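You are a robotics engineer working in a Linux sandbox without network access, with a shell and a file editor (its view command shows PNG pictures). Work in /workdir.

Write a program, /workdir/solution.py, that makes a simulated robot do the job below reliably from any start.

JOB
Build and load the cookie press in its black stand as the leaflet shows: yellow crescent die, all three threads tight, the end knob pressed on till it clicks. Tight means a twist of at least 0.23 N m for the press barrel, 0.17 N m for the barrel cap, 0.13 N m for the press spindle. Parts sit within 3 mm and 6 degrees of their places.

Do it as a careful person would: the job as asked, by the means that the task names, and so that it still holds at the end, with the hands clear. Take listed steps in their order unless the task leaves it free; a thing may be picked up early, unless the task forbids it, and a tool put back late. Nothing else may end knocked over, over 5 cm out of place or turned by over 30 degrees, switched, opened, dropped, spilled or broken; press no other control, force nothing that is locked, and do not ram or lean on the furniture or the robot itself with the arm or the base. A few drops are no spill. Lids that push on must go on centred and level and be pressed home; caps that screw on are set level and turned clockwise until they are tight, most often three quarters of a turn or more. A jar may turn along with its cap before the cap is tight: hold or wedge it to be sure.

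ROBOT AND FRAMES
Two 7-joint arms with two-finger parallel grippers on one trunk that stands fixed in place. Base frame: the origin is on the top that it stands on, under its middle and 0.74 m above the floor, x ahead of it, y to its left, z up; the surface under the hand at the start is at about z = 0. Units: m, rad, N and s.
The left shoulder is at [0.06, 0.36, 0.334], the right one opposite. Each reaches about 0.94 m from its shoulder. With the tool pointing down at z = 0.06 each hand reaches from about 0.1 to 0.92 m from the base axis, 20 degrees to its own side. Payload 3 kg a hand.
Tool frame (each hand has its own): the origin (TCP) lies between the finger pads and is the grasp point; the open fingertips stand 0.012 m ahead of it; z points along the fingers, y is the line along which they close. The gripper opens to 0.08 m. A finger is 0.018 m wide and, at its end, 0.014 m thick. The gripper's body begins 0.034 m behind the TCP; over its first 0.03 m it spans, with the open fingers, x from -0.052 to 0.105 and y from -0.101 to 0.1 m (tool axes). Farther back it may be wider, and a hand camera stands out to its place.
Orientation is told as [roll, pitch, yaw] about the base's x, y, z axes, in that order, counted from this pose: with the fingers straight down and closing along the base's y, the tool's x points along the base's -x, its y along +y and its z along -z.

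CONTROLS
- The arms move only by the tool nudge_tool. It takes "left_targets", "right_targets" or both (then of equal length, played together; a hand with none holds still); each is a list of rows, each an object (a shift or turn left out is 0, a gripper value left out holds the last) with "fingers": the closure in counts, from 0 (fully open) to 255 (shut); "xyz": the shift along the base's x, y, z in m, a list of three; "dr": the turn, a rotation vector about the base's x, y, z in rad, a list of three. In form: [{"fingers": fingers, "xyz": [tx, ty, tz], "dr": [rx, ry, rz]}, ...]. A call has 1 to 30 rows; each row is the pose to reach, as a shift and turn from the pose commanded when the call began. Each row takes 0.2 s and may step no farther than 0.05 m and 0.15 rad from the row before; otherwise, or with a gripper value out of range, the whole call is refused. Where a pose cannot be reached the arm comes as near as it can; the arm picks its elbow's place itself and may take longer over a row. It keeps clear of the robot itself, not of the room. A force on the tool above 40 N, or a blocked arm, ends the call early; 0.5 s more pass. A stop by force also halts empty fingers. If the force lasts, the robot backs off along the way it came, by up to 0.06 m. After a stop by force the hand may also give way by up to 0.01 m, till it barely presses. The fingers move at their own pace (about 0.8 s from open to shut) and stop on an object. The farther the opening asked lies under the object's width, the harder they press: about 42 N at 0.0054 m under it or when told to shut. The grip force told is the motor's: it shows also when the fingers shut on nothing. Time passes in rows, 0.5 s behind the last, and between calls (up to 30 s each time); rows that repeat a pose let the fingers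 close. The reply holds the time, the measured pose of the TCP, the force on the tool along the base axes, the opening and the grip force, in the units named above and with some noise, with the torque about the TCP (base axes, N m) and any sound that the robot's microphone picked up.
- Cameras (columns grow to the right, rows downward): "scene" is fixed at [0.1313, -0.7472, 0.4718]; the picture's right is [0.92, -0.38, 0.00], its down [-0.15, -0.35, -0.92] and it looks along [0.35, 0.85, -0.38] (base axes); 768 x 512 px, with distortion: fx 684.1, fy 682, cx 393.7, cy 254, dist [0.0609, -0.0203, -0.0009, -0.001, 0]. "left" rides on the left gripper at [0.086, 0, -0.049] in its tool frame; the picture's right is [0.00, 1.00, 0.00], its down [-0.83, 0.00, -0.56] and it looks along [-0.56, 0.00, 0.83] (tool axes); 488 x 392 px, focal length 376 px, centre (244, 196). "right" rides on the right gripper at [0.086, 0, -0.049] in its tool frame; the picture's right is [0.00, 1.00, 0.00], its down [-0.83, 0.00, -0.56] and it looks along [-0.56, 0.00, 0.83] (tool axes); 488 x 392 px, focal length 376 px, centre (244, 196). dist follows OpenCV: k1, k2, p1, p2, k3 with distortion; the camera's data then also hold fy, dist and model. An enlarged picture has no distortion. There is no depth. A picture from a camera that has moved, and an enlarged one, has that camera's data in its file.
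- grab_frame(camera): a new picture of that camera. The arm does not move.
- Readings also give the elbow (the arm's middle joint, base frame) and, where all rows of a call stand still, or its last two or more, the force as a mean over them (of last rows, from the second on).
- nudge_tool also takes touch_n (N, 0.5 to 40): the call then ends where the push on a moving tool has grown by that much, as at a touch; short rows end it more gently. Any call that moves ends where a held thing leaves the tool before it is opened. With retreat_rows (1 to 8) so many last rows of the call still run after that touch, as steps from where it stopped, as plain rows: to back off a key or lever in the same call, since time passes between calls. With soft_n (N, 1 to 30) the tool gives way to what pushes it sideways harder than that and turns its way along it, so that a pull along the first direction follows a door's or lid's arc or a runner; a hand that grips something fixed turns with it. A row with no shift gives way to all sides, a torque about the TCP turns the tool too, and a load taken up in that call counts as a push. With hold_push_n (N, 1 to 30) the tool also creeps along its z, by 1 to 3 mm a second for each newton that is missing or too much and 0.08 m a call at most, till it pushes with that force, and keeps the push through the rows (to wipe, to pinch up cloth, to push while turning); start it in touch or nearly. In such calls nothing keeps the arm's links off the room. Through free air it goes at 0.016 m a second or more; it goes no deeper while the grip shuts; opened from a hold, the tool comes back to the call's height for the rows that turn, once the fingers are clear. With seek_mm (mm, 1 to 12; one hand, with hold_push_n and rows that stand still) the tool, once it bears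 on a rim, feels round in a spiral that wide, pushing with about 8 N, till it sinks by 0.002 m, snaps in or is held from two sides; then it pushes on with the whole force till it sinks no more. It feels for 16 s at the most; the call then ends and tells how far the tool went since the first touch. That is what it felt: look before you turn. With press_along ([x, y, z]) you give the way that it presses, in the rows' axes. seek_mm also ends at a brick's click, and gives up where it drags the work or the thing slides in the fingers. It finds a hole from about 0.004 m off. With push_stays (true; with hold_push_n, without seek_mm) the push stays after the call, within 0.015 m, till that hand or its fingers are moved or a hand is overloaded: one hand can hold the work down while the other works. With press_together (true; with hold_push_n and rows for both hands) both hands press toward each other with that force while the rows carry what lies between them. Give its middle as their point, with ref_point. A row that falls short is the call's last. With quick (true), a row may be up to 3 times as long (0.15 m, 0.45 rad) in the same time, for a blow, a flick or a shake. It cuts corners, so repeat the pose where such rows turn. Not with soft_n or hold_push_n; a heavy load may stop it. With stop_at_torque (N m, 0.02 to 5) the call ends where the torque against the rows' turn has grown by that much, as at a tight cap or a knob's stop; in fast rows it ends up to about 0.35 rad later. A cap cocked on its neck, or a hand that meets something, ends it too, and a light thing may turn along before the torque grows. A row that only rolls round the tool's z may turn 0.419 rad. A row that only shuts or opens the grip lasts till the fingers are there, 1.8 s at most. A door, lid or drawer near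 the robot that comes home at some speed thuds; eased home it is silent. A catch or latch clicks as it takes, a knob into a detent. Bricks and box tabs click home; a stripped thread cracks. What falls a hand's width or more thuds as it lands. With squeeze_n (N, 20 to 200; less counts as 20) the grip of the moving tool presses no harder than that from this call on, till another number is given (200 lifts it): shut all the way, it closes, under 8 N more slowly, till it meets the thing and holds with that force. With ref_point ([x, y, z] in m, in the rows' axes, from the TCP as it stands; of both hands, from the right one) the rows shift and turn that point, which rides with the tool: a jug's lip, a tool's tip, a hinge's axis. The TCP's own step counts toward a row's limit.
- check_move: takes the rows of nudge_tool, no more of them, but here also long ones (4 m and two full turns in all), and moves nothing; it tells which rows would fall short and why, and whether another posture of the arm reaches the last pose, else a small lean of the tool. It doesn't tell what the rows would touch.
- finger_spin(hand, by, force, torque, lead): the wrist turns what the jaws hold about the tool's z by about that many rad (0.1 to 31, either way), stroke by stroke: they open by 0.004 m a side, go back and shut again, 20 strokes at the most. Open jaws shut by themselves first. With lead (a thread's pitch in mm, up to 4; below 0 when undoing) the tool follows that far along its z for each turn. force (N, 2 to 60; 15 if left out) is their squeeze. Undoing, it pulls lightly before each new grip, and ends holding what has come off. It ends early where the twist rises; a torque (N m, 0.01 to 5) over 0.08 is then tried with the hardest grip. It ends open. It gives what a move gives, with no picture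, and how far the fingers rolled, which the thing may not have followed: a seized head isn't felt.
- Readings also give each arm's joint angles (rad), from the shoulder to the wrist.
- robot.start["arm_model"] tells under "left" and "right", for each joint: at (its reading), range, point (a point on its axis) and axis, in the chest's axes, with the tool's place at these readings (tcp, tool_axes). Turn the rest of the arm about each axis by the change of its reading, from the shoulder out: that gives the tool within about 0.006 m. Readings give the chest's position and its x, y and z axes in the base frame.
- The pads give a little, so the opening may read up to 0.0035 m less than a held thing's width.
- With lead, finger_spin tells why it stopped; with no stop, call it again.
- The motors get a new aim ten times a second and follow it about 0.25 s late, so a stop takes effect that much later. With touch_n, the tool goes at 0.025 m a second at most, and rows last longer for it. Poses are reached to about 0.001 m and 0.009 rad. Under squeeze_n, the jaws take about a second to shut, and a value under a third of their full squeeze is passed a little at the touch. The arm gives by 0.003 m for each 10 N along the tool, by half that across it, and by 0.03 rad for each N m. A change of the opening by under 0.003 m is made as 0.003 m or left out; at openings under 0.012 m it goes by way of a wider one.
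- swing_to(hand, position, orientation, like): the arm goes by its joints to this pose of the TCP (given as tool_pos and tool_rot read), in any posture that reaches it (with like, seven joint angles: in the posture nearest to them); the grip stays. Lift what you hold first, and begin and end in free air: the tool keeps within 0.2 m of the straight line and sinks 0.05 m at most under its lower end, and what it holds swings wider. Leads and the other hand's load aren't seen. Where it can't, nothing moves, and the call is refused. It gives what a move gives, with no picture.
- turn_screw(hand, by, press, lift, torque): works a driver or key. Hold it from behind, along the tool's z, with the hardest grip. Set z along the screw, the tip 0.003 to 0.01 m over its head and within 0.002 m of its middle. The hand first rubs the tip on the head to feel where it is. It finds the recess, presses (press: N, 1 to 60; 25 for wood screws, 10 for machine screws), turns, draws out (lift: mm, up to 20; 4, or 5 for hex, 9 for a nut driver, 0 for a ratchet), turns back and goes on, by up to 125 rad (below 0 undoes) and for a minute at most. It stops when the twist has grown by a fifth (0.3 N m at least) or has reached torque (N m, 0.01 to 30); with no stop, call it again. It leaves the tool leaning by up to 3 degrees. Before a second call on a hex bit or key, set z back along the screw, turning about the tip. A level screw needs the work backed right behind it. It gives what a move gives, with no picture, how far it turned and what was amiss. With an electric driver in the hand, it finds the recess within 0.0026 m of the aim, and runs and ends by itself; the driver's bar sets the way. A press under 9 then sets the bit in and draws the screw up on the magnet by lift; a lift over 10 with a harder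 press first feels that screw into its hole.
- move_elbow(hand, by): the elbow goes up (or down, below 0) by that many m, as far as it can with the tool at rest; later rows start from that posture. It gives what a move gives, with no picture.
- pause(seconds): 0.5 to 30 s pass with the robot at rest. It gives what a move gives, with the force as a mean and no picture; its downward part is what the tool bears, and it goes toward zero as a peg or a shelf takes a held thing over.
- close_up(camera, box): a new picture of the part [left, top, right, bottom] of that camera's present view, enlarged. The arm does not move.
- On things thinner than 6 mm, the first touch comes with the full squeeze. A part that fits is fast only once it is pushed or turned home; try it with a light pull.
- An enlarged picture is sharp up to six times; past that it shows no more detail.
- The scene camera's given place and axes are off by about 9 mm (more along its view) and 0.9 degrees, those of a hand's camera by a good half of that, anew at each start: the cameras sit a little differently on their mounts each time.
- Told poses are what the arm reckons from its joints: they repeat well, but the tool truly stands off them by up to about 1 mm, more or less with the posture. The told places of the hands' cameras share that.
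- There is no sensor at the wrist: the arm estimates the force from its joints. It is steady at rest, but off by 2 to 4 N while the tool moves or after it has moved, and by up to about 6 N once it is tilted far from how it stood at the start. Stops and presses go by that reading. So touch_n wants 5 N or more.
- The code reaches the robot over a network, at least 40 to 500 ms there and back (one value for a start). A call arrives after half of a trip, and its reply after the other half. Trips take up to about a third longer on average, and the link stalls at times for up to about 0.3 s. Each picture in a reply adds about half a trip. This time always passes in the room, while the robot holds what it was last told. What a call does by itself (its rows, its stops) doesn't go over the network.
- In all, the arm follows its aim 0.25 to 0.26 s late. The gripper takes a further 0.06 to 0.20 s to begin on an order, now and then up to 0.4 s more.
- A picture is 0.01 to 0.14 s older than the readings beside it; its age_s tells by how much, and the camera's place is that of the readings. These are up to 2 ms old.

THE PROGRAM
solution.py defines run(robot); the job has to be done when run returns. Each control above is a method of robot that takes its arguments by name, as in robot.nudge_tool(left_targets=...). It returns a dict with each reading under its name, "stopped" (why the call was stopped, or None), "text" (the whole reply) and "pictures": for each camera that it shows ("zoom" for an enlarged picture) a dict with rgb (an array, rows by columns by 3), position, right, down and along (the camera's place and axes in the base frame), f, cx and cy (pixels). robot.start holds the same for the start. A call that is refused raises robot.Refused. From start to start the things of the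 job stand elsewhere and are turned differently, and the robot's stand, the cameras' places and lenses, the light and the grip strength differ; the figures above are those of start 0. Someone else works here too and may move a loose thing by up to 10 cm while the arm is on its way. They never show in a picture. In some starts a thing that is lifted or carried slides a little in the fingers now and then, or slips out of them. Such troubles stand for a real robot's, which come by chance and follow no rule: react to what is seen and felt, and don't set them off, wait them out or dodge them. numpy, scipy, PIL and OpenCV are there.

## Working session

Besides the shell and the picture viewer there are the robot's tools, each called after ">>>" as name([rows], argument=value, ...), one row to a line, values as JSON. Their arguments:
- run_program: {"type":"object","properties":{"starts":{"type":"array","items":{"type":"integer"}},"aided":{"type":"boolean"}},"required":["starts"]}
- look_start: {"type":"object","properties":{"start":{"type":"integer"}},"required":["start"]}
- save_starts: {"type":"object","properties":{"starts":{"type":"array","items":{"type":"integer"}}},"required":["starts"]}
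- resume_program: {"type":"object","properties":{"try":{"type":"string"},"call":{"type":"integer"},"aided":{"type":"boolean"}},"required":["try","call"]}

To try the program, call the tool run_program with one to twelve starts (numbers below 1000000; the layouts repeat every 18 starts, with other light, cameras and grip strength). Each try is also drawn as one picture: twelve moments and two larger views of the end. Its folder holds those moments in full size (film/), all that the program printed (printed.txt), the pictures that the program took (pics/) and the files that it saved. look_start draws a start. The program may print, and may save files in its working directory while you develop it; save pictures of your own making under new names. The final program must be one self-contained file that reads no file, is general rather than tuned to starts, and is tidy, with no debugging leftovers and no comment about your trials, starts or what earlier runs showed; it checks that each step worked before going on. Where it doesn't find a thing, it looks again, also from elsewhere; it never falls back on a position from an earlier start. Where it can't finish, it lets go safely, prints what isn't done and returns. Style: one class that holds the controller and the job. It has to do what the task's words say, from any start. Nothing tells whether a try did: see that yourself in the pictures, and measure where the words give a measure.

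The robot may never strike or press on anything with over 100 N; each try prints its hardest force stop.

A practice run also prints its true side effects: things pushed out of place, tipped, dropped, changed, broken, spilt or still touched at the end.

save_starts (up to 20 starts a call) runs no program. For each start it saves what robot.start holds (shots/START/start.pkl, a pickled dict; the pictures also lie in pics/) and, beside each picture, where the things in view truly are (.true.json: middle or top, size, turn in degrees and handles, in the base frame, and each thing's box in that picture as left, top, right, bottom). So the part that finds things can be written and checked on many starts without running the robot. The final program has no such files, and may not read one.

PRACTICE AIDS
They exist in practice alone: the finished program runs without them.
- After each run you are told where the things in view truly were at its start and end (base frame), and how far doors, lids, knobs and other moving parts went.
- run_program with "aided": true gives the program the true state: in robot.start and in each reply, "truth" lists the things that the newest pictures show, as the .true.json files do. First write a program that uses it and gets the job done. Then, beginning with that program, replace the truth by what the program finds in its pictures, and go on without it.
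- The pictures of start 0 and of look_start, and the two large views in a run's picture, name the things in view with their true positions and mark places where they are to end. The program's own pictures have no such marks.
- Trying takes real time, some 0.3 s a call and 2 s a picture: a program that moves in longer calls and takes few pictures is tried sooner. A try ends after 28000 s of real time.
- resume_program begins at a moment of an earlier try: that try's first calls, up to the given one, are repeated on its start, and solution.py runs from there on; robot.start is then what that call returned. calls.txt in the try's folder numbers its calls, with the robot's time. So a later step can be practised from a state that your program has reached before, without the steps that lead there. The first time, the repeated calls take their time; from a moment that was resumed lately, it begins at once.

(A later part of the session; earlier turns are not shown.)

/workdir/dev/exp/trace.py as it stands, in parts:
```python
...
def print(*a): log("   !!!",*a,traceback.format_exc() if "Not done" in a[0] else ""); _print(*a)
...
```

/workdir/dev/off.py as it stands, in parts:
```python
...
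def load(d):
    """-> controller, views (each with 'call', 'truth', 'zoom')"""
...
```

```bash
cd /workdir; cat dev/src/70_job.py; cat dev/off.py dev/lost.py dev/build.sh
```

```text
    # The job

    def insert(self):
        """Lowers the held part into the press by touch. Tells whether the hand could get there."""
        hand, name, grip = self.held
        shape = PARTS[name]
        overs = [over for over, _ in self.seatings(name, grip, self.width)]
        choice = overs and self.reach(overs, hands=[hand])
        if not choice:
            return False
        self.settle(hand, rise(-.018) @ overs[choice[1]])
        self.check_grip()
        ends = [end for _, end in self.seatings(name, self.held[2], self.width)]
        if not ends:
            return False
        end = min(ends, key=lambda end: np.linalg.norm(turn_between(self.tool(hand), end)))
        height = (end @ self.held[2])[2, 3]
        self.settle(hand, rise(shape['entry'] + .006 - height) @ end)
        self.glide(hand, rise(-.008 * ('rest' in shape)) @ end, step=.002, touch_n=6)
        if self.short_of(hand, end) > .002 and not shape.get('soft'):
            self.press(hand, 10, seek_mm=4)
        if self.short_of(hand, end) > .003 and name in ('ring', 'handle'):
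            self.turn_in(hand, end)
        screws = 'twist' in shape and tilt_of(end @ DOWN) < .1
        if screws and .003 < self.short_of(hand, end) < .025:  # its thread may have caught, so it must not be lifted
            self.settle(hand, rise(self.short_of(hand, end)) @ end)
        elif not self.holding() or self.short_of(hand, end) > .003:
            raise RuntimeError(f'the {name} did not go in')
        self.where[name] = min(self.seats(name), key=lambda seat: np.linalg.norm(
            turn_between(seat, self.tool(hand) @ self.held[2])))
        if name == 'knob':
            self.fastened = 'snap' in self.press(hand, 28)['text']
        elif screws:
            self.screw(hand, name)
        self.let_go(hand, self.width)
        return True

    def short_of(self, hand, goal):
        return self.tool(hand)[2, 3] - goal[2, 3]

    def press(self, hand, force, **options):
        """Pushes straight down."""
        return self.call('nudge_tool', **{hand + '_targets': [{}] * 10}, hold_push_n=force,
                         press_along=[0, 0, -1], **options)

    def turn_in(self, hand, end):
        """Lifts the held part, turns it a little and lowers it again, until its hexagon drops in."""
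        above = rise(self.short_of(hand, end) + .002)
        for turn in (.13, -.13, .26, -.26, .39, -.39, .52):
            turned = self.stand @ spin(turn) @ np.linalg.inv(self.stand) @ end
            self.settle(hand, above @ turned)
            self.glide(hand, rise(-.004) @ turned, step=.002, touch_n=6)
            if self.short_of(hand, end) < .003:
                return

    def screw(self, hand, name):
        """Turns the part between the fingers until it is tight."""
        self.held = None
        for _ in range(4):
            text = self.call('finger_spin', hand=hand, by=31, force=25, torque=PARTS[name]['twist'], lead=2)['text']
            self.fastened = 'rose to the torque' in text
            if 'hold nothing' in text:
                del self.where[name]
            if self.fastened or name not in self.where:
                return

    def fasten(self, name):
        """Comes down on a part that sits loose in the press, and screws or presses it home."""
        shape, pose, (site, width) = PARTS[name], self.where[name], PARTS[name]['grips'][0]
        top = placed(pose, corners_of(shape['solid']))[:, 2].max()
        height = pose[2, 3] + site + .007 if 'twist' in shape else top + .012
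        goals = np.array([self.stand @ spin(yaw) @ rise(height) @ DOWN for yaw in np.arange(12) * np.pi / 6])
        choice = self.reach(rise(.06) @ goals)
        if not choice:
            raise RuntimeError('the press cannot be reached')
        hand, goal = choice[0], goals[choice[1]]
        if 'twist' in shape:
            self.open_to(hand, width + 2 * PLAY)
            self.settle(hand, rise(.04) @ goal)
            if not self.glide(hand, goal, step=.004, touch_n=7):
                self.screw(hand, name)
            self.let_go(hand, width)
        else:
            self.open_to(hand, 0)
            self.settle(hand, rise(.006) @ goal)
            self.glide(hand, rise(-.004) @ goal, step=.002, touch_n=6)
            self.press(hand, 30 if name == 'knob' else 8)
            self.fastened = True
            self.withdraw(hand)

    def recover(self):
        """After a mishap: takes the hands out from among the things, and puts down what is still held."""
        if self.held and not self.holding():
            self.held = None
        for hand in SIDE:
            if self.hand_gap(self.tool(hand), self.balls(hand)) < .03:
                self.withdraw(hand)
        if self.held:
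            self.put_down()

    def clear_away(self):
        """Sets down whatever is still held, and takes both arms aside."""
        with contextlib.suppress(RuntimeError, self.robot.Refused):
            self.recover()
        if self.held:  # there is no way to a free spot, so it goes down where it is
            hand, name, grip = self.held
            self.glide(hand, rise(-underside_of(name, self.tool(hand) @ grip)) @ self.tool(hand), touch_n=6)
            self.let_go(hand, self.width)
        for hand in SIDE:
            with contextlib.suppress(RuntimeError):
                self.park(hand)

    def carry(self, name, to_press):
        """Takes a part to the press, or else to a free spot. One that is hemmed in is pushed out first."""
        loose = not self.on_press(name) and (name != 'spindle' or tilt_of(self.where[name]) > .5)
        top = placed(self.where[name], corners_of(PARTS[name]['solid']))[:, 2].max()
        inside = self.on_press(name) and 'rest' not in PARTS[name] and top < PARTS[name]['entry']
        grasp = not (inside or loose and self.misses > 1) and self.approach(name)
        if grasp:
            *grasp, direct = grasp
            self.pick(name, *grasp)
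            if not (to_press and direct and self.insert()):
                self.put_down()
        elif name in ('die', 'piston') and self.on_press(name):  # it has stuck on its way down
            self.fasten(name)
        elif not loose:
            raise RuntimeError(f'the {name} cannot be taken')
        elif self.rolls(name):
            self.roll(name)
        else:
            self.shove(name)

    def advance(self, name):
        """Takes the next step with a part whose pose is known. Tells whether it is home instead."""
        shape, pose = PARTS[name], self.where[name]
        needs_fastening = 'twist' in shape or name == 'knob'
        aside = np.hypot(*(middle_of(name, pose) - self.stand[:3, 3])[:2])
        above = pose[2, 3] - shape['seat']
        play, lean = (.003, .12) if 'rest' in shape else (.005, .2)
        if aside < play and abs(above) < .003 and tilt_of(pose) < lean and (self.fastened or not needs_fastening):
            return True
        in_line = aside < .008 and tilt_of(pose) < .15
        if needs_fastening and in_line and -.003 < above < shape['rest'] - shape['seat'] + .003:
            self.fasten(name)
            return False
        self.fastened = False
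        other = self.in_the_way(name)
        if other is None:
            self.carry(name, to_press=True)
        elif self.find(other):
            self.carry(other, to_press=False)
        return False

    def mount_part(self, name):
        """Looks at a part and takes the next step with it, over and over, until it is home."""
        self.fastened, self.tried, self.refused, self.misses = False, [], [], 0
        for _ in range(20):
            try:
                self.recover()
                if not self.find(name):
                    raise LookupError(f'the {name} was not found')
                if self.advance(name):
                    self.done.append(name)
                    return
            except (RuntimeError, self.robot.Refused) as trouble:
                print(f'Trying again: {trouble}')
        raise LookupError(f'the {name} could not be fitted')

    def run(self):
        try:
            self.set_up()
            for name in PARTS:
                self.mount_part(name)
            print('The press is built and loaded.')
        except Exception as trouble:  # whatever went wrong, the hands still have to let go and be cleared away
            print(f'Not done: {", ".join(name for name in PARTS if name not in self.done)} ({trouble})')
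        self.clear_away()


def run(robot):
    CookiePress(robot).run()
"""offline access to recorded runs"""
import sys,glob,pickle,json,os,numpy as np,cv2
from PIL import Image
sys.path.insert(0,'/workdir/dev')
from truth import truth
def code(*extra):
    src=''.join(open(f).read() for f in sorted(glob.glob('/workdir/dev/src/*.py'))+list(extra))
    open('/tmp/sol_%d.py'%os.getpid(),'w').write(src)
    ns={'__name__':'sol'}; exec(compile(src,'/tmp/sol_%d.py'%os.getpid(),'exec'),ns); return ns
globals().update({k:v for k,v in code().items() if not k.startswith('__')})
def replies(d):
    f=open(d+'/replies.pkl','rb'); out=[]
    while True:
        try: out.append(pickle.load(f))
        except EOFError: break
    return out
class Refused(Exception): pass
class Fake:
    Refused=Refused
def load(d):
    """-> controller, views (each with 'call', 'truth', 'zoom')"""
    R=replies(d); r=Fake(); r.start=R[0][2]; s=CookiePress(r); views=[]
    files=iter(sorted(f for f in glob.glob(d+'/pics/*.png') if '/000_' not in f))
    for i,(n,k,rep) in enumerate(R[1:]):
        if isinstance(rep,str): continue
        if n in('grab_frame','close_up'):
            f=next(files); c=k['camera']; key=c if n=='grab_frame' else 'zoom'
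            if c=='scene': continue
            shot=dict(rep['pictures'][key],rgb=np.array(Image.open(f).convert('RGB')))
            r.grab_frame=lambda camera:{'pictures':{c:shot}}
            v=s.picture(c); v.update(call=i+1,file=f,zoom=n=='close_up',truth={t['name']:t for t in rep.get('truth',[])},now=s.now); views.append(v)
        elif 'left_tool_pos' in rep: s.now=rep
    return s,views
def save(ims,cols,scale=1,out='/workdir/m.png'):
    ims=[np.repeat(i[...,None],3,2) if i.ndim==2 else i for i in ims]
    ims=[cv2.resize(np.uint8(np.clip(i,0,255)),None,fx=scale,fy=scale,interpolation=cv2.INTER_AREA if scale<1 else cv2.INTER_LINEAR) for i in ims]
    h=max(i.shape[0] for i in ims); w=max(i.shape[1] for i in ims)
    W=np.zeros((h*((len(ims)+cols-1)//cols),w*cols,3),np.uint8)
    for k,i in enumerate(ims): W[h*(k//cols):h*(k//cols)+i.shape[0],w*(k%cols):w*(k%cols)+i.shape[1]]=i
    Image.fromarray(W).save(out)
np.set_printoptions(precision=4,suppress=True,linewidth=160)
class Replay:
    """plays a recorded run back to the same program"""
    Refused=Refused
    def __init__(s,d,stop=None):
        s.R=replies(d); s.start=s.R[0][2]; s.i=0; s.stop=stop
        s.files=iter(sorted(f for f in glob.glob(os.path.abspath(d)+'/pics/*.png') if '/000_' not in f))
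    def __getattr__(s,n):
        def f(**k):
            s.i+=1
            if s.i>=len(s.R) or (s.stop and s.i>s.stop): raise SystemExit('end of record')
            m,kk,rep=s.R[s.i]
            if m!=n: raise SystemExit(f'diverged at {s.i}: {n} for {m}')
            if isinstance(rep,str): raise Refused(rep)
            for p in rep.get('pictures',{}).values(): p['rgb']=np.array(Image.open(next(s.files)).convert('RGB'))
            return rep
        return f
def program(d):
    """namespace of a run's own solution.py, and a replaying robot"""
    d=os.path.abspath(d); os.chdir('/tmp'); ns={'__name__':'sol'}; exec(compile(open(d+'/solution.py').read(),d+'/solution.py','exec'),ns); return ns,Replay(d)
def calibrated(d):
    s,V=load(d); S=V[:12]; st=s.find_stand(S); named={int(l.split('VIEW ')[1].split(' (')[0].split()[-1])-1:' '.join(l.split('VIEW ')[1].split(' (')[0].split()[:-1]) for l in open(d+'/log.txt') if l.startswith('VIEW')}
    for v in V: v['name']=named.get(v['call'])
    for h in SIDE:
        s.stand=s.fit_mount(h,[v for v in V if v['hand']==h and not v['name']],st)
    s.S=S; s.V=V; s.truth=truth(int(d.split('start')[1])%18)
    for v in V:
        for n,t in v['truth'].items(): s.truth.setdefault(n,t)
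    return s
NAMES={'nose ring':'ring','crescent die':'die','press barrel':'barrel','dough log':'dough','press piston':'piston','barrel cap':'cap','press spindle':'spindle','cross handle':'handle','end knob':'knob'}
FULL={v:k for k,v in NAMES.items()}
def overlay(s,v,shape,pose,crop=None,col=(0,255,255),size=380):
    p,_=visible_edges(shape,(v['camera'][:3,3]-pose[:3,3])@pose[:3,:3],.002); uv=s.project(v,placed(pose,p))
    c=(uv.min(0)+uv.max(0))/2; w=max((uv.max(0)-uv.min(0)).max()*1.25,20); k=size/w
    M=np.float32([[k,0,size/2-k*c[0]],[0,k,size/2-k*c[1]]]); im=cv2.warpAffine(v['rgb'],M,(size,size),flags=cv2.INTER_CUBIC)
    im=np.uint8(255*(im/255)**.75)
    for u in uv@M[:,:2].T+M[:,2]: cv2.circle(im,(int(u[0]*8),int(u[1]*8)),9,col,-1,cv2.LINE_AA,3)
    return im
def brute(s,n,V,t):
    """pose from truth centre/tilt by trying azimuths"""
    sh=PARTS[n]; best=[]
    for az in (np.arange(0,6.28,.4) if 2<t['tilt']<178 else [0]):
        for y in ([np.radians(t['yaw'])]):
            T=frame(t['centre'],np.radians(t['tilt'])*np.array([np.cos(az),np.sin(az),0]))@spin(y)@rise(-height_of(sh)/2)
            best.append(s.fit(sh,T,V,(.004,.003,.002,.0012,.0008,.0006)))
    return max(best,key=lambda b:b[1])
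def tilt(T): return np.degrees(np.arccos(np.clip(T[2,2],-1,1)))
def mid(n,T): return (T@rise(height_of(PARTS[n])/2))[:3,3]

def cached(n):
    """calibrated controller of a recorded survey, with leaflets"""
    f='/tmp/cal_%s.pkl'%n
    if not os.path.exists(f):
        s=calibrated(sorted(glob.glob('/workdir/runs/01[67]_start%s'%n))[-1]); s.leaflets=s.find_leaflets(s.S)
        pickle.dump({k:v for k,v in s.__dict__.items() if k in('mount','stand','leaflets','S','V','truth','now')}|{'start':s.robot.start},open(f,'wb'))
    d=pickle.load(open(f,'rb')); r=Fake(); r.start=d.pop('start'); s=CookiePress(r); s.__dict__.update(d); return s
ALL=[0,1,3,5,7,10,11,15,16]
def cases(run,kind=None,name=None):
    d='/workdir/runs/'+run; files=sorted(f for f in glob.glob(d+'/pics/*.png') if '/000_' not in f); f=open(d+'/cases.pkl','rb')
    R=replies(d); start=now=R[0][2]; nows=[]
    for n,k,r in R:
        if isinstance(r,str): continue
        if n in('grab_frame','close_up'): nows.append(now)
        elif 'left_tool_pos' in r: now=r
    while True:
        try: c=pickle.load(f)
        except EOFError: return
        if kind and c['kind']!=kind or name and c['name']!=name: continue
        r=Fake(); r.start=start; s=CookiePress(r); s.__dict__.update(c['state']); V=[]
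        for v in c['views']:
            T=v['told']; shot=dict(position=T[:3,3],right=T[:3,0],down=T[:3,1],along=T[:3,2],f=v['lens'][0,0],cx=v['lens'][0,2]+.5,cy=v['lens'][1,2]+.5,rgb=np.array(Image.open(files[v['index']]).convert('RGB')))
            h=v['hand']; r.grab_frame=lambda camera:{'pictures':{h:shot}}
            s.now=nows[v['index']]
            V.append(dict(s.picture(h),tool=s.tool(h),opening=s.now[h+'_opening'],now=s.now))
        c.update(views=V,s=s,run=run); yield c
def views_between(run,a,b,s=None):
    """views (survey and zoom) of a run's calls a..b"""
    d='/workdir/runs/'+run; R=replies(d); r=Fake(); r.start=R[0][2]; t=CookiePress(r); out=[]
    if s: t.mount,t.offsets=s.mount,s.offsets
    files=iter(sorted(f for f in glob.glob(d+'/pics/*.png') if '/000_' not in f))
    for i,(n,k,rep) in enumerate(R[1:b+1],1):
        if isinstance(rep,str): continue
        if n in('grab_frame','close_up'):
            f=next(files); c=k['camera']; key=c if n=='grab_frame' else 'zoom'
            if i<a: continue
            shot=dict(rep['pictures'][key],rgb=np.array(Image.open(f).convert('RGB')))
            r.grab_frame=lambda camera:{'pictures':{c:shot}}
            v=t.picture(c); v.update(call=i,zoom=n=='close_up'); out.append(v)
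        elif 'left_tool_pos' in rep: t.now=rep
    return out
def state_at(run,call):
    """controller in the state of the case recorded at a call, with the map of the last survey before it"""
    c=[c for c in cases(run) if c['call']==call][0]; s=c['s']; R=replies('/workdir/runs/'+run)
    last=max(i for i in range(call) if R[i][0]=='grab_frame'); first=last
    while any(R[i][0]=='grab_frame' for i in range(max(first-6,0),first)): first-=1
    s.wall=max(f[0,3] for f in s.leaflets)+.19
    s.S=[v for v in views_between(run,first,last,s) if not v['zoom']]; where=dict(s.where)
    s.map_table(s.S); s.found=s.where; s.where=where
    s.now=[r[2] for r in R[:call+1] if not isinstance(r[2],str) and 'left_tool_pos' in r[2]][-1]
    return s,c
def ortho(s,V,centre,half,z=.008,cell=.0005):
    n=int(2*half/cell); corner=np.r_[np.array(centre[:2])-half,z]; tot=0
    for v in V: tot=tot+s.from_above(v,np.float32(np.dstack([v['rgb'],v['clear']])*v['clear'][...,None]),corner,cell,(n,n))
    im=tot[...,:3]/(tot[...,3:]+1e-3); g=np.stack(np.mgrid[:n,:n],-1)*cell+corner[:2]
    return np.ascontiguousarray(im*1.3),g
class Mock:
    """kinematic stand-in: moves perfectly, takes no pictures"""
    Refused=Refused
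    def __init__(m,s): m.s=s; m.start=s.robot.start; m.log=[]; s.robot=m; s.picture=lambda h,*a:{'hand':h,'tool':s.tool(h)}
    def _set(m,h,q):
        T=m.s.reckoned(h,np.array([q]))[0]
        return dict(m.s.now,**{h+'_joint angles':list(q),h+'_tool_pos':list(T[:3,3]),h+'_tool_rot':list(Rotation.from_matrix((T@DOWN)[:3,:3]).as_euler('xyz')),'stopped':None})
    def swing_to(m,hand,position,orientation,like): m.log.append((hand,position)); return m._set(hand,like)
    def nudge_tool(m,**k):
        h='left' if 'left_targets' in k else 'right'; r=k[h+'_targets'][-1]; T=m.s.tool(h); G=frame(T[:3,3]+r.get('xyz',0))@frame(turn=r.get('dr',(0,0,0)))@frame(-T[:3,3])@T
        now=m._set(h,m.s.inverse(h,G[None],m.s.joints(h)[None],ease=0)[0][0])
        if 'fingers' in r: now[h+'_opening']=.08*(1-r['fingers']/255)
        return now
    def pause(m,**k): return m.s.now
def pose_of(n,t,az=0):
    return frame(t['centre'],np.radians(t['tilt'])*np.array([np.cos(az),np.sin(az),0]))@rise(-height_of(PARTS[n])/2)
def show_approach(s,n):
    t0=time.time(); s.pic=s.picture; m=Mock(s); o=s.grasps(n); r=s.approach(n)
    if not r: print(n,'options',len(o),'none','%.0fs'%(time.time()-t0)); return
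    g=np.linalg.inv(r[1])@s.where[n]; c=[x[0] for x in o if np.allclose(x[1],r[1]) and bool(x[3])==r[3]][0]
    print(n,'options',len(o),'best %.1f chosen %.1f'%(o[0][0],c),r[0],'tool',r[1][:3,3],'tilt %.0f slant %.0f'%(tilt(r[1]@DOWN),tilt(DOWN@g)),'direct',r[3],'gap %.4f'%s.hand_gap(r[1],hand_balls(r[2]+PLAY),[n]),'%.0fs'%(time.time()-t0),flush=True); return r
import time
def bare_state(run,call):
    """controller at a call, without pictures or clutter"""
    d='/workdir/runs/'+run; R=replies(d); f=open(d+'/cases.pkl','rb'); st=None
    while True:
        try: c=pickle.load(f)
        except EOFError: break
        if c['call']<=call: st=c['state']
    r=Fake(); r.start=R[0][2]; s=CookiePress(r); s.__dict__.update(st); s.clutter=np.full((*GRID,len(TOPS)),.4,np.float32)
    s.wall=max(f[0,3] for f in s.leaflets)+.19
    s.now=[r[2] for r in R[:call+1] if not isinstance(r[2],str) and 'left_tool_pos' in r[2]][-1]; return s
def found_overlay(s,v,shape,pose,size=330,reach=.0008):
    p,n,off,d=s.edge_matches(v,shape,pose,reach); f=d*np.exp(-(off/reach*2)**2); uv=s.project(v,p)
    c=(uv.min(0)+uv.max(0))/2; w=max((uv.max(0)-uv.min(0)).max()*1.25,20); k=size/w
    M=np.float32([[k,0,size/2-k*c[0]],[0,k,size/2-k*c[1]]]); im=cv2.warpAffine(v['rgb'],M,(size,size),flags=cv2.INTER_CUBIC)
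    im=np.uint8(255*(im/255)**.75)
    for u,g in zip(uv@M[:,:2].T+M[:,2],f): cv2.circle(im,(int(u[0]*8),int(u[1]*8)),9,(int(255*(1-g)),int(255*g),int(255*(1-g))),-1,cv2.LINE_AA,3)
    cv2.putText(im,'%.2f'%f.mean(),(4,16),0,.55,(255,255,0),1); return im
"""lost.py RUNS: finds the sought part again in every re-survey"""
import sys,re; sys.path.insert(0,'/workdir/dev')
from off import *
from multiprocessing import Pool
def survey_before(run,call,s):
    R=replies('/workdir/runs/'+run); last=max(i for i in range(call+1) if R[i][0]=='grab_frame'); G=[i for i in range(last+1) if R[i][0]=='grab_frame'][-12:]
    return [v for v in views_between(run,G[0],last,s) if not v['zoom']]
def lost_cases(run):
    L=open('/workdir/runs/%s/log.txt'%run).read().split('\n'); maps=sorted({int(l.split()[0]) for l in L if ' map_table ' in l}); C=list(cases(run,'study'))
    first=None; seen=set()
    for call in maps:
        c=next((c for c in C if c['call']>call),None)
        if c is None or not c['truth']: continue
        s=c['s']; S=survey_before(run,call,s); s.wall=max(f[0,3] for f in s.leaflets)+.19
        if S[0]['call'] in seen: continue
        seen.add(S[0]['call'])
        if first is None:
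            s.where={}; t0=time.time(); s.map_table(S); first=s.first_chart; T={}
            for r in replies('/workdir/runs/'+run)[:call]:
                if not isinstance(r[2],str): T.update({t['name']:t for t in r[2].get('truth',[])})
            print(run,'first: off',[(n,(mid(n,s.where[n])-T[FULL[n]]['centre']).round(3)) if n in s.where else n for n in PARTS if n not in s.where or np.linalg.norm(mid(n,s.where[n])-T[FULL[n]]['centre'])>.006],'%.0fs'%(time.time()-t0),flush=True); continue
        if c['name']=='ring' and c is C[0]: continue
        s.first_chart=first; s.where.pop(c['name'],None); yield call,c,s,S
def work(run):
    out=[]
    for call,c,s,S in lost_cases(run):
        n=c['name']; t=c['truth']; where=dict(s.where); loc=s.locate; keep={}
        def spy(name,views,chart,wrong=()):
            if name==n: keep.update(where=dict(s.where))
            return loc(name,views,chart,wrong)
        s.locate=spy; s.map_table(S); s.locate=loc; chart=s.chart(S,s.find_boards(S)); s.where=keep['where']; line='%s %d %s %s t%s'%(run,call,n,t['centre'],t['tilt'])
        for f in (.8,):
            ch=chart if f is None else s.changes(chart); wrong=[]; rank='-'
            for k in range(3):
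                p=s.locate(n,S,ch,wrong)
                if p is None: break
                if np.linalg.norm(mid(n,p)[:2]-t['centre'][:2])<.015: rank=k; break
                wrong.append(mid(n,p))
            line+=' | %s'%rank
        print(line,flush=True)
if __name__=='__main__':
    with Pool(2) as p: p.map(work,sys.argv[1:],1)
cd /workdir; cat dev/src/*.py $@ > solution.py; python3 -c "import ast;ast.parse(open('solution.py').read())"
```

```bash
cd /workdir; cat runs/035_start108/printed.txt; wc -l runs/035_start108/calls.txt; ls runs/035_start108 runs/035_start108/film; ls runs/035_start108/pics/*.png | wc -l; tail -150 runs/035_start108/calls.txt | awk '{printf "%s:%s ", $1, $4}'
```

```text
Trying again: the cap did not come up with the hand
Trying again: the left hand did not get to its place: stopped in row 1 (left hand): the held thing left the tool; the commanded pose is now the measured one
Trying again: the knob did not go in
Trying again: the knob did not go in
The press is built and loaded.
735 runs/035_start108/calls.txt
runs/035_start108:
calls.txt
film
film.png
pics
printed.txt
solution.py

runs/035_start108/film:
00_0s.png
01_34s.png
02_92s.png
03_137s.png
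04_230s.png
05_426s.png
06_636s.png
07_1066s.png
08_1300s.png
09_1570s.png
10_1937s.png
11_2166s.png
188
586:close_up 587:nudge_tool 588:nudge_tool 589:pause 590:nudge_tool 591:pause 592:swing_to 593:swing_to 594:pause 595:close_up 596:nudge_tool 597:nudge_tool 598:nudge_tool 599:nudge_tool 600:swing_to 601:close_up 602:swing_to 603:close_up 604:swing_to 605:close_up 606:nudge_tool 607:swing_to 608:nudge_tool 609:close_up 610:nudge_tool 611:close_up 612:nudge_tool 613:nudge_tool 614:pause 615:nudge_tool 616:pause 617:swing_to 618:swing_to 619:swing_to 620:pause 621:close_up 622:nudge_tool 623:nudge_tool 624:nudge_tool 625:nudge_tool 626:nudge_tool 627:swing_to 628:swing_to 629:swing_to 630:swing_to 631:swing_to 632:close_up 633:swing_to 634:close_up 635:swing_to 636:close_up 637:nudge_tool 638:swing_to 639:nudge_tool 640:nudge_tool 641:close_up 642:nudge_tool 643:close_up 644:nudge_tool 645:nudge_tool 646:pause 647:nudge_tool 648:pause 649:swing_to 650:nudge_tool 651:pause 652:close_up 653:nudge_tool 654:nudge_tool 655:nudge_tool 656:pause 657:pause 658:nudge_tool 659:swing_to 660:pause 661:close_up 662:nudge_tool 663:nudge_tool 664:nudge_tool 665:nudge_tool 666:nudge_tool 667:swing_to 668:close_up 669:swing_to 670:close_up 671:swing_to 672:close_up 673:swing_to 674:nudge_tool 675:close_up 676:nudge_tool 677:close_up 678:nudge_tool 679:nudge_tool 680:pause 681:nudge_tool 682:pause 683:swing_to 684:swing_to 685:nudge_tool 686:nudge_tool 687:nudge_tool 688:pause 689:close_up 690:nudge_tool 691:nudge_tool 692:nudge_tool 693:pause 694:pause 695:nudge_tool 696:swing_to 697:pause 698:close_up 699:nudge_tool 700:nudge_tool 701:nudge_tool 702:nudge_tool 703:swing_to 704:close_up 705:swing_to 706:close_up 707:swing_to 708:close_up 709:swing_to 710:nudge_tool 711:close_up 712:nudge_tool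 713:close_up 714:nudge_tool 715:nudge_tool 716:pause 717:nudge_tool 718:pause 719:swing_to 720:swing_to 721:nudge_tool 722:pause 723:close_up 724:nudge_tool 725:nudge_tool 726:pause 727:nudge_tool 728:nudge_tool 729:nudge_tool 730:swing_to 731:close_up 732:swing_to 733:close_up 734:swing_to 735:swing_to 
```

```bash
cd /workdir; cat dev/mont.py; ls runs/035_start108/pics/*.png | tail -62 | head -3; python3 - <<'EOF'
import glob
L=[l.split() for l in open('/workdir/runs/035_start108/calls.txt')]
P=[l[0] for l in L if l[3] in('close_up','grab_frame')]
F=sorted(f for f in glob.glob('/workdir/runs/035_start108/pics/*.png') if '/000_' not in f)
print(len(P),len(F))
print([(p,f.split('/')[-1][:3]) for p,f in list(zip(P,F))[-66:]])
EOF
python3 dev/mont.py m.png 6 .5 $(ls runs/035_start108/pics/*.png | tail -66 | head -36)
```

```text
import sys
from PIL import Image, ImageDraw
def mont(files, out, cols=3, scale=1.0):
    ims=[Image.open(f).convert('RGB') for f in files]
    ims=[i.resize((int(i.width*scale),int(i.height*scale)),Image.LANCZOS) if scale!=1 else i for i in ims]
    w=max(i.width for i in ims); h=max(i.height for i in ims)
    W=Image.new('RGB',(w*cols,h*((len(ims)+cols-1)//cols)))
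    for k,i in enumerate(ims):
        ImageDraw.Draw(i).text((2,2),files[k].split('/')[-1][:-4],fill=(0,255,255))
        W.paste(i,(w*(k%cols),h*(k//cols)))
    W.save(out)
if __name__=='__main__':
    mont(sys.argv[4:], sys.argv[1], int(sys.argv[2]), float(sys.argv[3]))
runs/035_start108/pics/513_zoom.png
runs/035_start108/pics/515_zoom.png
runs/035_start108/pics/525_zoom.png
185 185
[('450', '503'), ('452', '505'), ('454', '507'), ('456', '509'), ('460', '513'), ('462', '515'), ('472', '525'), ('479', '532'), ('481', '535'), ('483', '537'), ('485', '539'), ('487', '541'), ('492', '546'), ('496', '550'), ('507', '561'), ('515', '569'), ('517', '572'), ('522', '577'), ('524', '579'), ('533', '588'), ('542', '597'), ('544', '599'), ('546', '601'), ('548', '603'), ('550', '605'), ('552', '607'), ('556', '611'), ('558', '613'), ('560', '615'), ('562', '617'), ('564', '620'), ('566', '622'), ('569', '625'), ('572', '628'), ('579', '635'), ('583', '639'), ('586', '642'), ('595', '651'), ('601', '657'), ('603', '660'), ('605', '662'), ('609', '666'), ('611', '668'), ('621', '678'), ('632', '689'), ('634', '691'), ('636', '693'), ('641', '699'), ('643', '701'), ('652', '710'), ('661', '719'), ('668', '726'), ('670', '728'), ('672', '730'), ('675', '733'), ('677', '735'), ('689', '748'), ('698', '757'), ('704', '763'), ('706', '765'), ('708', '767'), ('711', '770'), ('713', '772'), ('723', '782'), ('731', '791'), ('733', '793')]
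```

View /workdir/m.png

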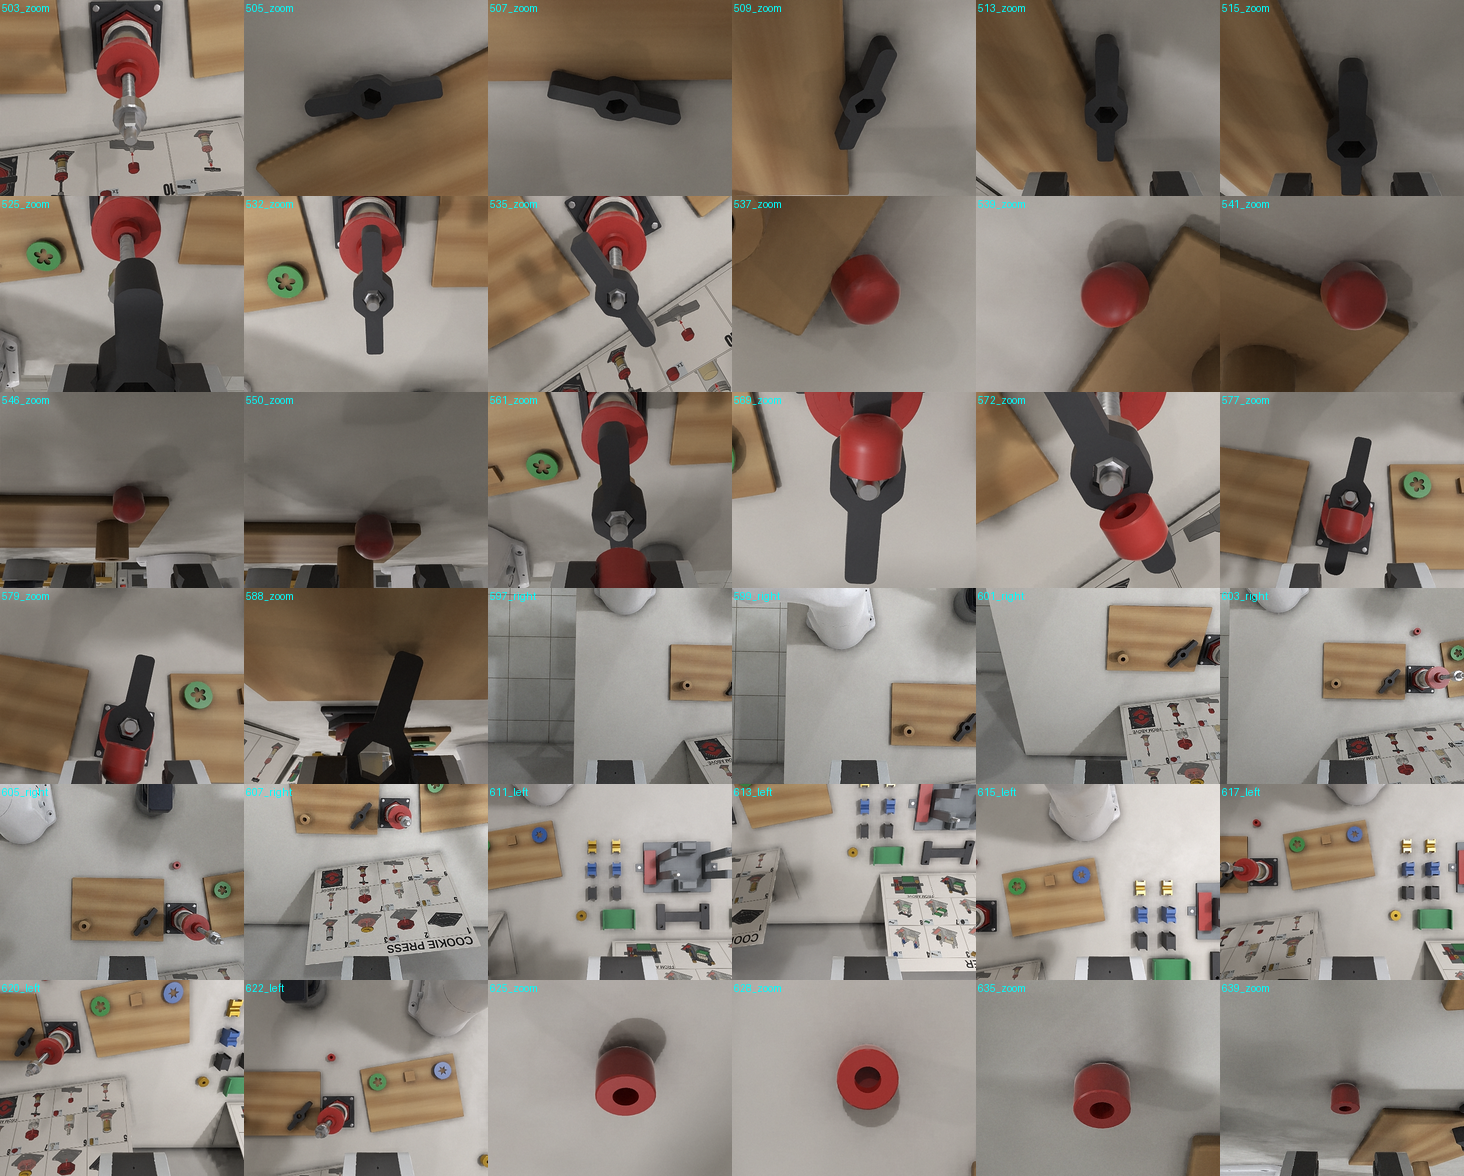

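```bash
cd /workdir; python3 dev/mont.py m.png 6 .5 $(ls runs/035_start108/pics/*.png | tail -30); sed -n 490,542p runs/035_start108/calls.txt | awk '{printf "%s:%s(%s) ", $1, $4, $2}'
```

```text
490:swing_to(1607.1) 491:nudge_tool(1608.2) 492:close_up(1608.7) 493:nudge_tool(1610.3) 494:nudge_tool(1611.4) 495:nudge_tool(1612.6) 496:close_up(1613.1) 497:nudge_tool(1615.5) 498:nudge_tool(1617.5) 499:pause(1619.1) 500:nudge_tool(1621.7) 501:pause(1623.2) 502:swing_to(1626.7) 503:nudge_tool(1628.2) 504:nudge_tool(1629.3) 505:nudge_tool(1630.5) 506:pause(1632.1) 507:close_up(1632.7) 508:nudge_tool(1634.1) 509:nudge_tool(1637.6) 510:pause(1639.1) 511:nudge_tool(1642.1) 512:nudge_tool(1644.8) 513:nudge_tool(1647.4) 514:swing_to(1649.3) 515:close_up(1649.8) 516:swing_to(1654.9) 517:close_up(1655.5) 518:nudge_tool(1662.7) 519:swing_to(1665.2) 520:nudge_tool(1666.3) 521:nudge_tool(1667.5) 522:close_up(1668.0) 523:nudge_tool(1669.7) 524:close_up(1670.1) 525:nudge_tool(1672.3) 526:nudge_tool(1674.1) 527:pause(1675.6) 528:nudge_tool(1678.2) 529:pause(1679.6) 530:swing_to(1682.4) 531:swing_to(1687.8) 532:pause(1689.3) 533:close_up(1689.8) 534:nudge_tool(1691.4) 535:nudge_tool(1692.7) 536:pause(1694.2) 537:nudge_tool(1696.8) 538:swing_to(1698.6) 539:swing_to(1701.5) 540:swing_to(1704.6) 541:swing_to(1708.0) 542:grab_frame(1708.4) 
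```

View /workdir/m.png

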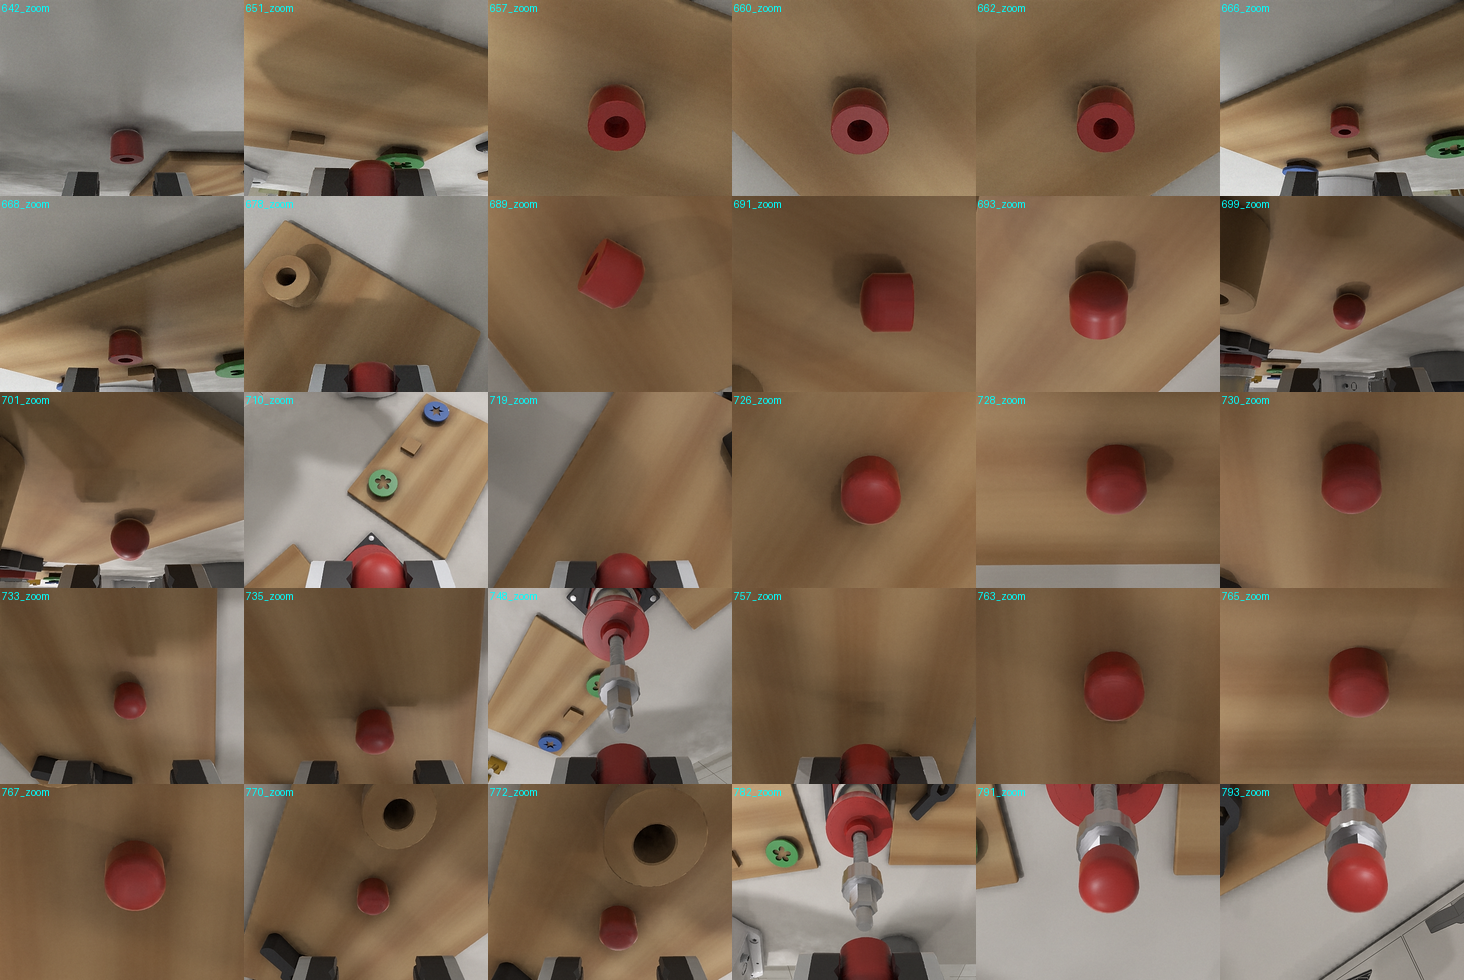

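```bash
cd /workdir; sed -n '652,657p;689,694p' runs/035_start108/calls.txt | awk '{printf "%s:%s(%s) ", $1, $4, $2}'; cat runs/035_start109/printed.txt; python3 dev/mont.py m.png 7 .4 $(ls runs/035_start109/pics/*zoom.png | tail -35); cat dev/exp/log.py dev/exp/cases.py | head -80; cat dev/ed.py
```

```text
652:close_up(1961.3) 653:nudge_tool(1963.0) 654:nudge_tool(1965.0) 655:nudge_tool(1982.6) 656:pause(1984.0) 657:pause(1985.5) 689:close_up(2050.3) 690:nudge_tool(2052.1) 691:nudge_tool(2054.4) 692:nudge_tool(2072.0) 693:pause(2073.5) 694:pause(2074.9) Trying again: the spindle did not come up with the hand
Not done: spindle, handle, knob (the spindle was not found)

import pickle, time
_log=open('log.txt','w')
def log(*a): _log.write(' '.join(str(np.round(x,4)) if isinstance(x,(np.ndarray,float)) else str(x) for x in a)+'\n'); _log.flush()
class Rec:
    """records all replies without pixels"""
    def __init__(s, robot):
        s._r=robot; s.start=robot.start; s.Refused=robot.Refused; s._f=open('replies.pkl','wb'); s.R=[]; s.TR={}; s._put('start',{},robot.start); s.n=0
    def _put(s,n,k,r):
        if isinstance(r,dict):
            s.TR.update({t['name']:t for t in r.get('truth',[])})
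            r=dict(r); r['pictures']={c:{a:b for a,b in p.items() if a!='rgb'} for c,p in r.get('pictures',{}).items()}
        s.R.append(n); pickle.dump((n,k,r),s._f); s._f.flush()
    def __getattr__(s,n):
        def f(**k):
            try: r=getattr(s._r,n)(**k)
            except s.Refused as e:
                s._put(n,k,str(e)); log('REFUSED',n,str(e)[:200]); raise
            s.n+=1; s.last=r; s._put(n,k,r); return r
        return f

import copy
_cases=open('cases.pkl','wb'); _count=[0]
_pic3=CookiePress.picture
def _pic4(s,*a):
    v=_pic3(s,*a); v['index']=_count[0]; _count[0]+=1; s._last=v; return v
CookiePress.picture=_pic4
def _case(s,kind,name,views,**k):
    pickle.dump(dict(k,kind=kind,name=name,call=len(s.robot.R)-1,truth=s.robot.TR.get(_N[name]),views=[{a:v[a] for a in('hand','told','lens','index')} for v in views],
        state={a:getattr(s,a) for a in('mount','offsets','stand','where','done','held','width','fixtures','leaflets','white')}),_cases); _cases.flush()
_bf=CookiePress.best_fit
def _bf2(s,name,poses,views,*a):
    _case(s,'study',name,views); return _bf(s,name,poses,views,*a)
CookiePress.best_fit=_bf2
_fit3=CookiePress.fit
def _fit4(s,shape,pose,views,reaches,*a):
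    import sys
    who=sys._getframe(1).f_code.co_name
    if who in('pick','last_look') and getattr(s,'_seen',None) is not views[0]:
        s._seen=views[0]; _case(s,'last',[n for n in PARTS if PARTS[n] is shape][0],views)
    return _fit3(s,shape,pose,views,reaches,*a)
CookiePress.fit=_fit4
_cg=CookiePress.check_grip
def _cg2(s,*a):
    h=s.held; r=_cg(s,*a); _case(s,'grip',h[1],[s._last],before=h); return r
CookiePress.check_grip=_cg2
def sub(f,a,b,n=1):
    p='/workdir/dev/src/'+f if '/' not in f else f; s=open(p).read(); assert s.count(a)>=1,(f,a); assert n==0 or s.count(a)==n,(f,a,s.count(a)); open(p,'w').write(s.replace(a,b))
def method(f,name,text):
    """replaces (or with text='' removes) a method"""
    import re
    p='/workdir/dev/src/'+f; s=open(p).read(); m=re.search(r'^    def %s\(.*?(?=^    def |^    # |^def |\Z)'%name,s,re.S|re.M); assert m,name
    tail='' if m.end()==len(s) else '\n\n' if s[m.end():].startswith('def ') else '\n'
    open(p,'w').write(s[:m.start()]+(text.strip('\n')+'\n'+tail if text else '')+s[m.end():])
```

View /workdir/m.png

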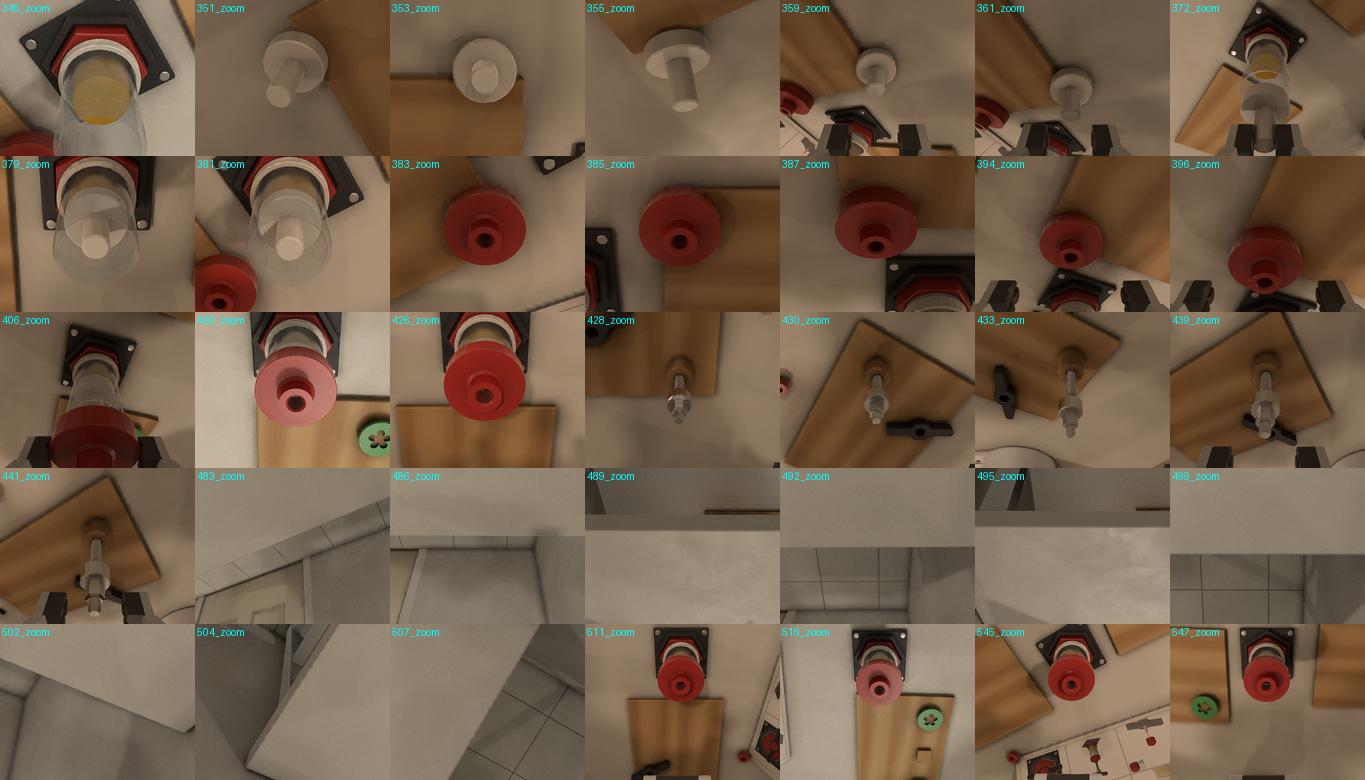

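```bash
cd /workdir; sed -n '723,728p' runs/035_start108/calls.txt | awk '{printf "%s:%s(%s) ", $1, $4, $2}'; cd runs/035_start108/pics; python3 ../../../dev/mont.py /workdir/m.png 3 .9 550_zoom.png 561_zoom.png 710_zoom.png 735_zoom.png 748_zoom.png 782_zoom.png; for f in 550 561 701 710 735 748 782; do python3 -c "
import json;d=json.load(open('${f}_zoom.json'));print($f,{k:d[k] for k in d if k in('position','along','right','f')})"; done
```

```text
723:close_up(2135.3) 724:nudge_tool(2137.1) 725:nudge_tool(2140.1) 726:pause(2141.7) 727:nudge_tool(2144.7) 728:nudge_tool(2147.3) 550 {'position': [0.5288, -0.2139, 0.0407], 'right': [0.0517, -0.9986, 0.0005], 'along': [-0.8923, -0.0465, -0.4491], 'f': 375.6}
561 {'position': [0.4153, 0.0762, 0.292], 'right': [-0.047, -0.9989, 0.0022], 'along': [-0.5582, 0.0245, -0.8293], 'f': 431.8}
701 {'position': [0.3324, -0.2482, 0.0508], 'right': [-0.8766, -0.4812, -0.0027], 'along': [-0.4196, 0.7671, -0.4854], 'f': 375.6}
710 {'position': [0.3335, 0.0757, 0.3379], 'right': [0.6967, 0.7174, -0.0037], 'along': [-0.3062, 0.2927, -0.9059], 'f': 435.6}
735 {'position': [0.2567, -0.1765, 0.0971], 'right': [-0.9649, 0.2625, 0.0006], 'along': [0.1473, 0.5437, -0.8263], 'f': 375.6}
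748 {'position': [0.3911, 0.0214, 0.2929], 'right': [-0.6983, -0.7158, 0.0008], 'along': [-0.3997, 0.389, -0.83], 'f': 433.0}
782 {'position': [0.4159, 0.0811, 0.2927], 'right': [0.0027, -1.0, 0.0033], 'along': [-0.5609, -0.0042, -0.8279], 'f': 436.4}
```

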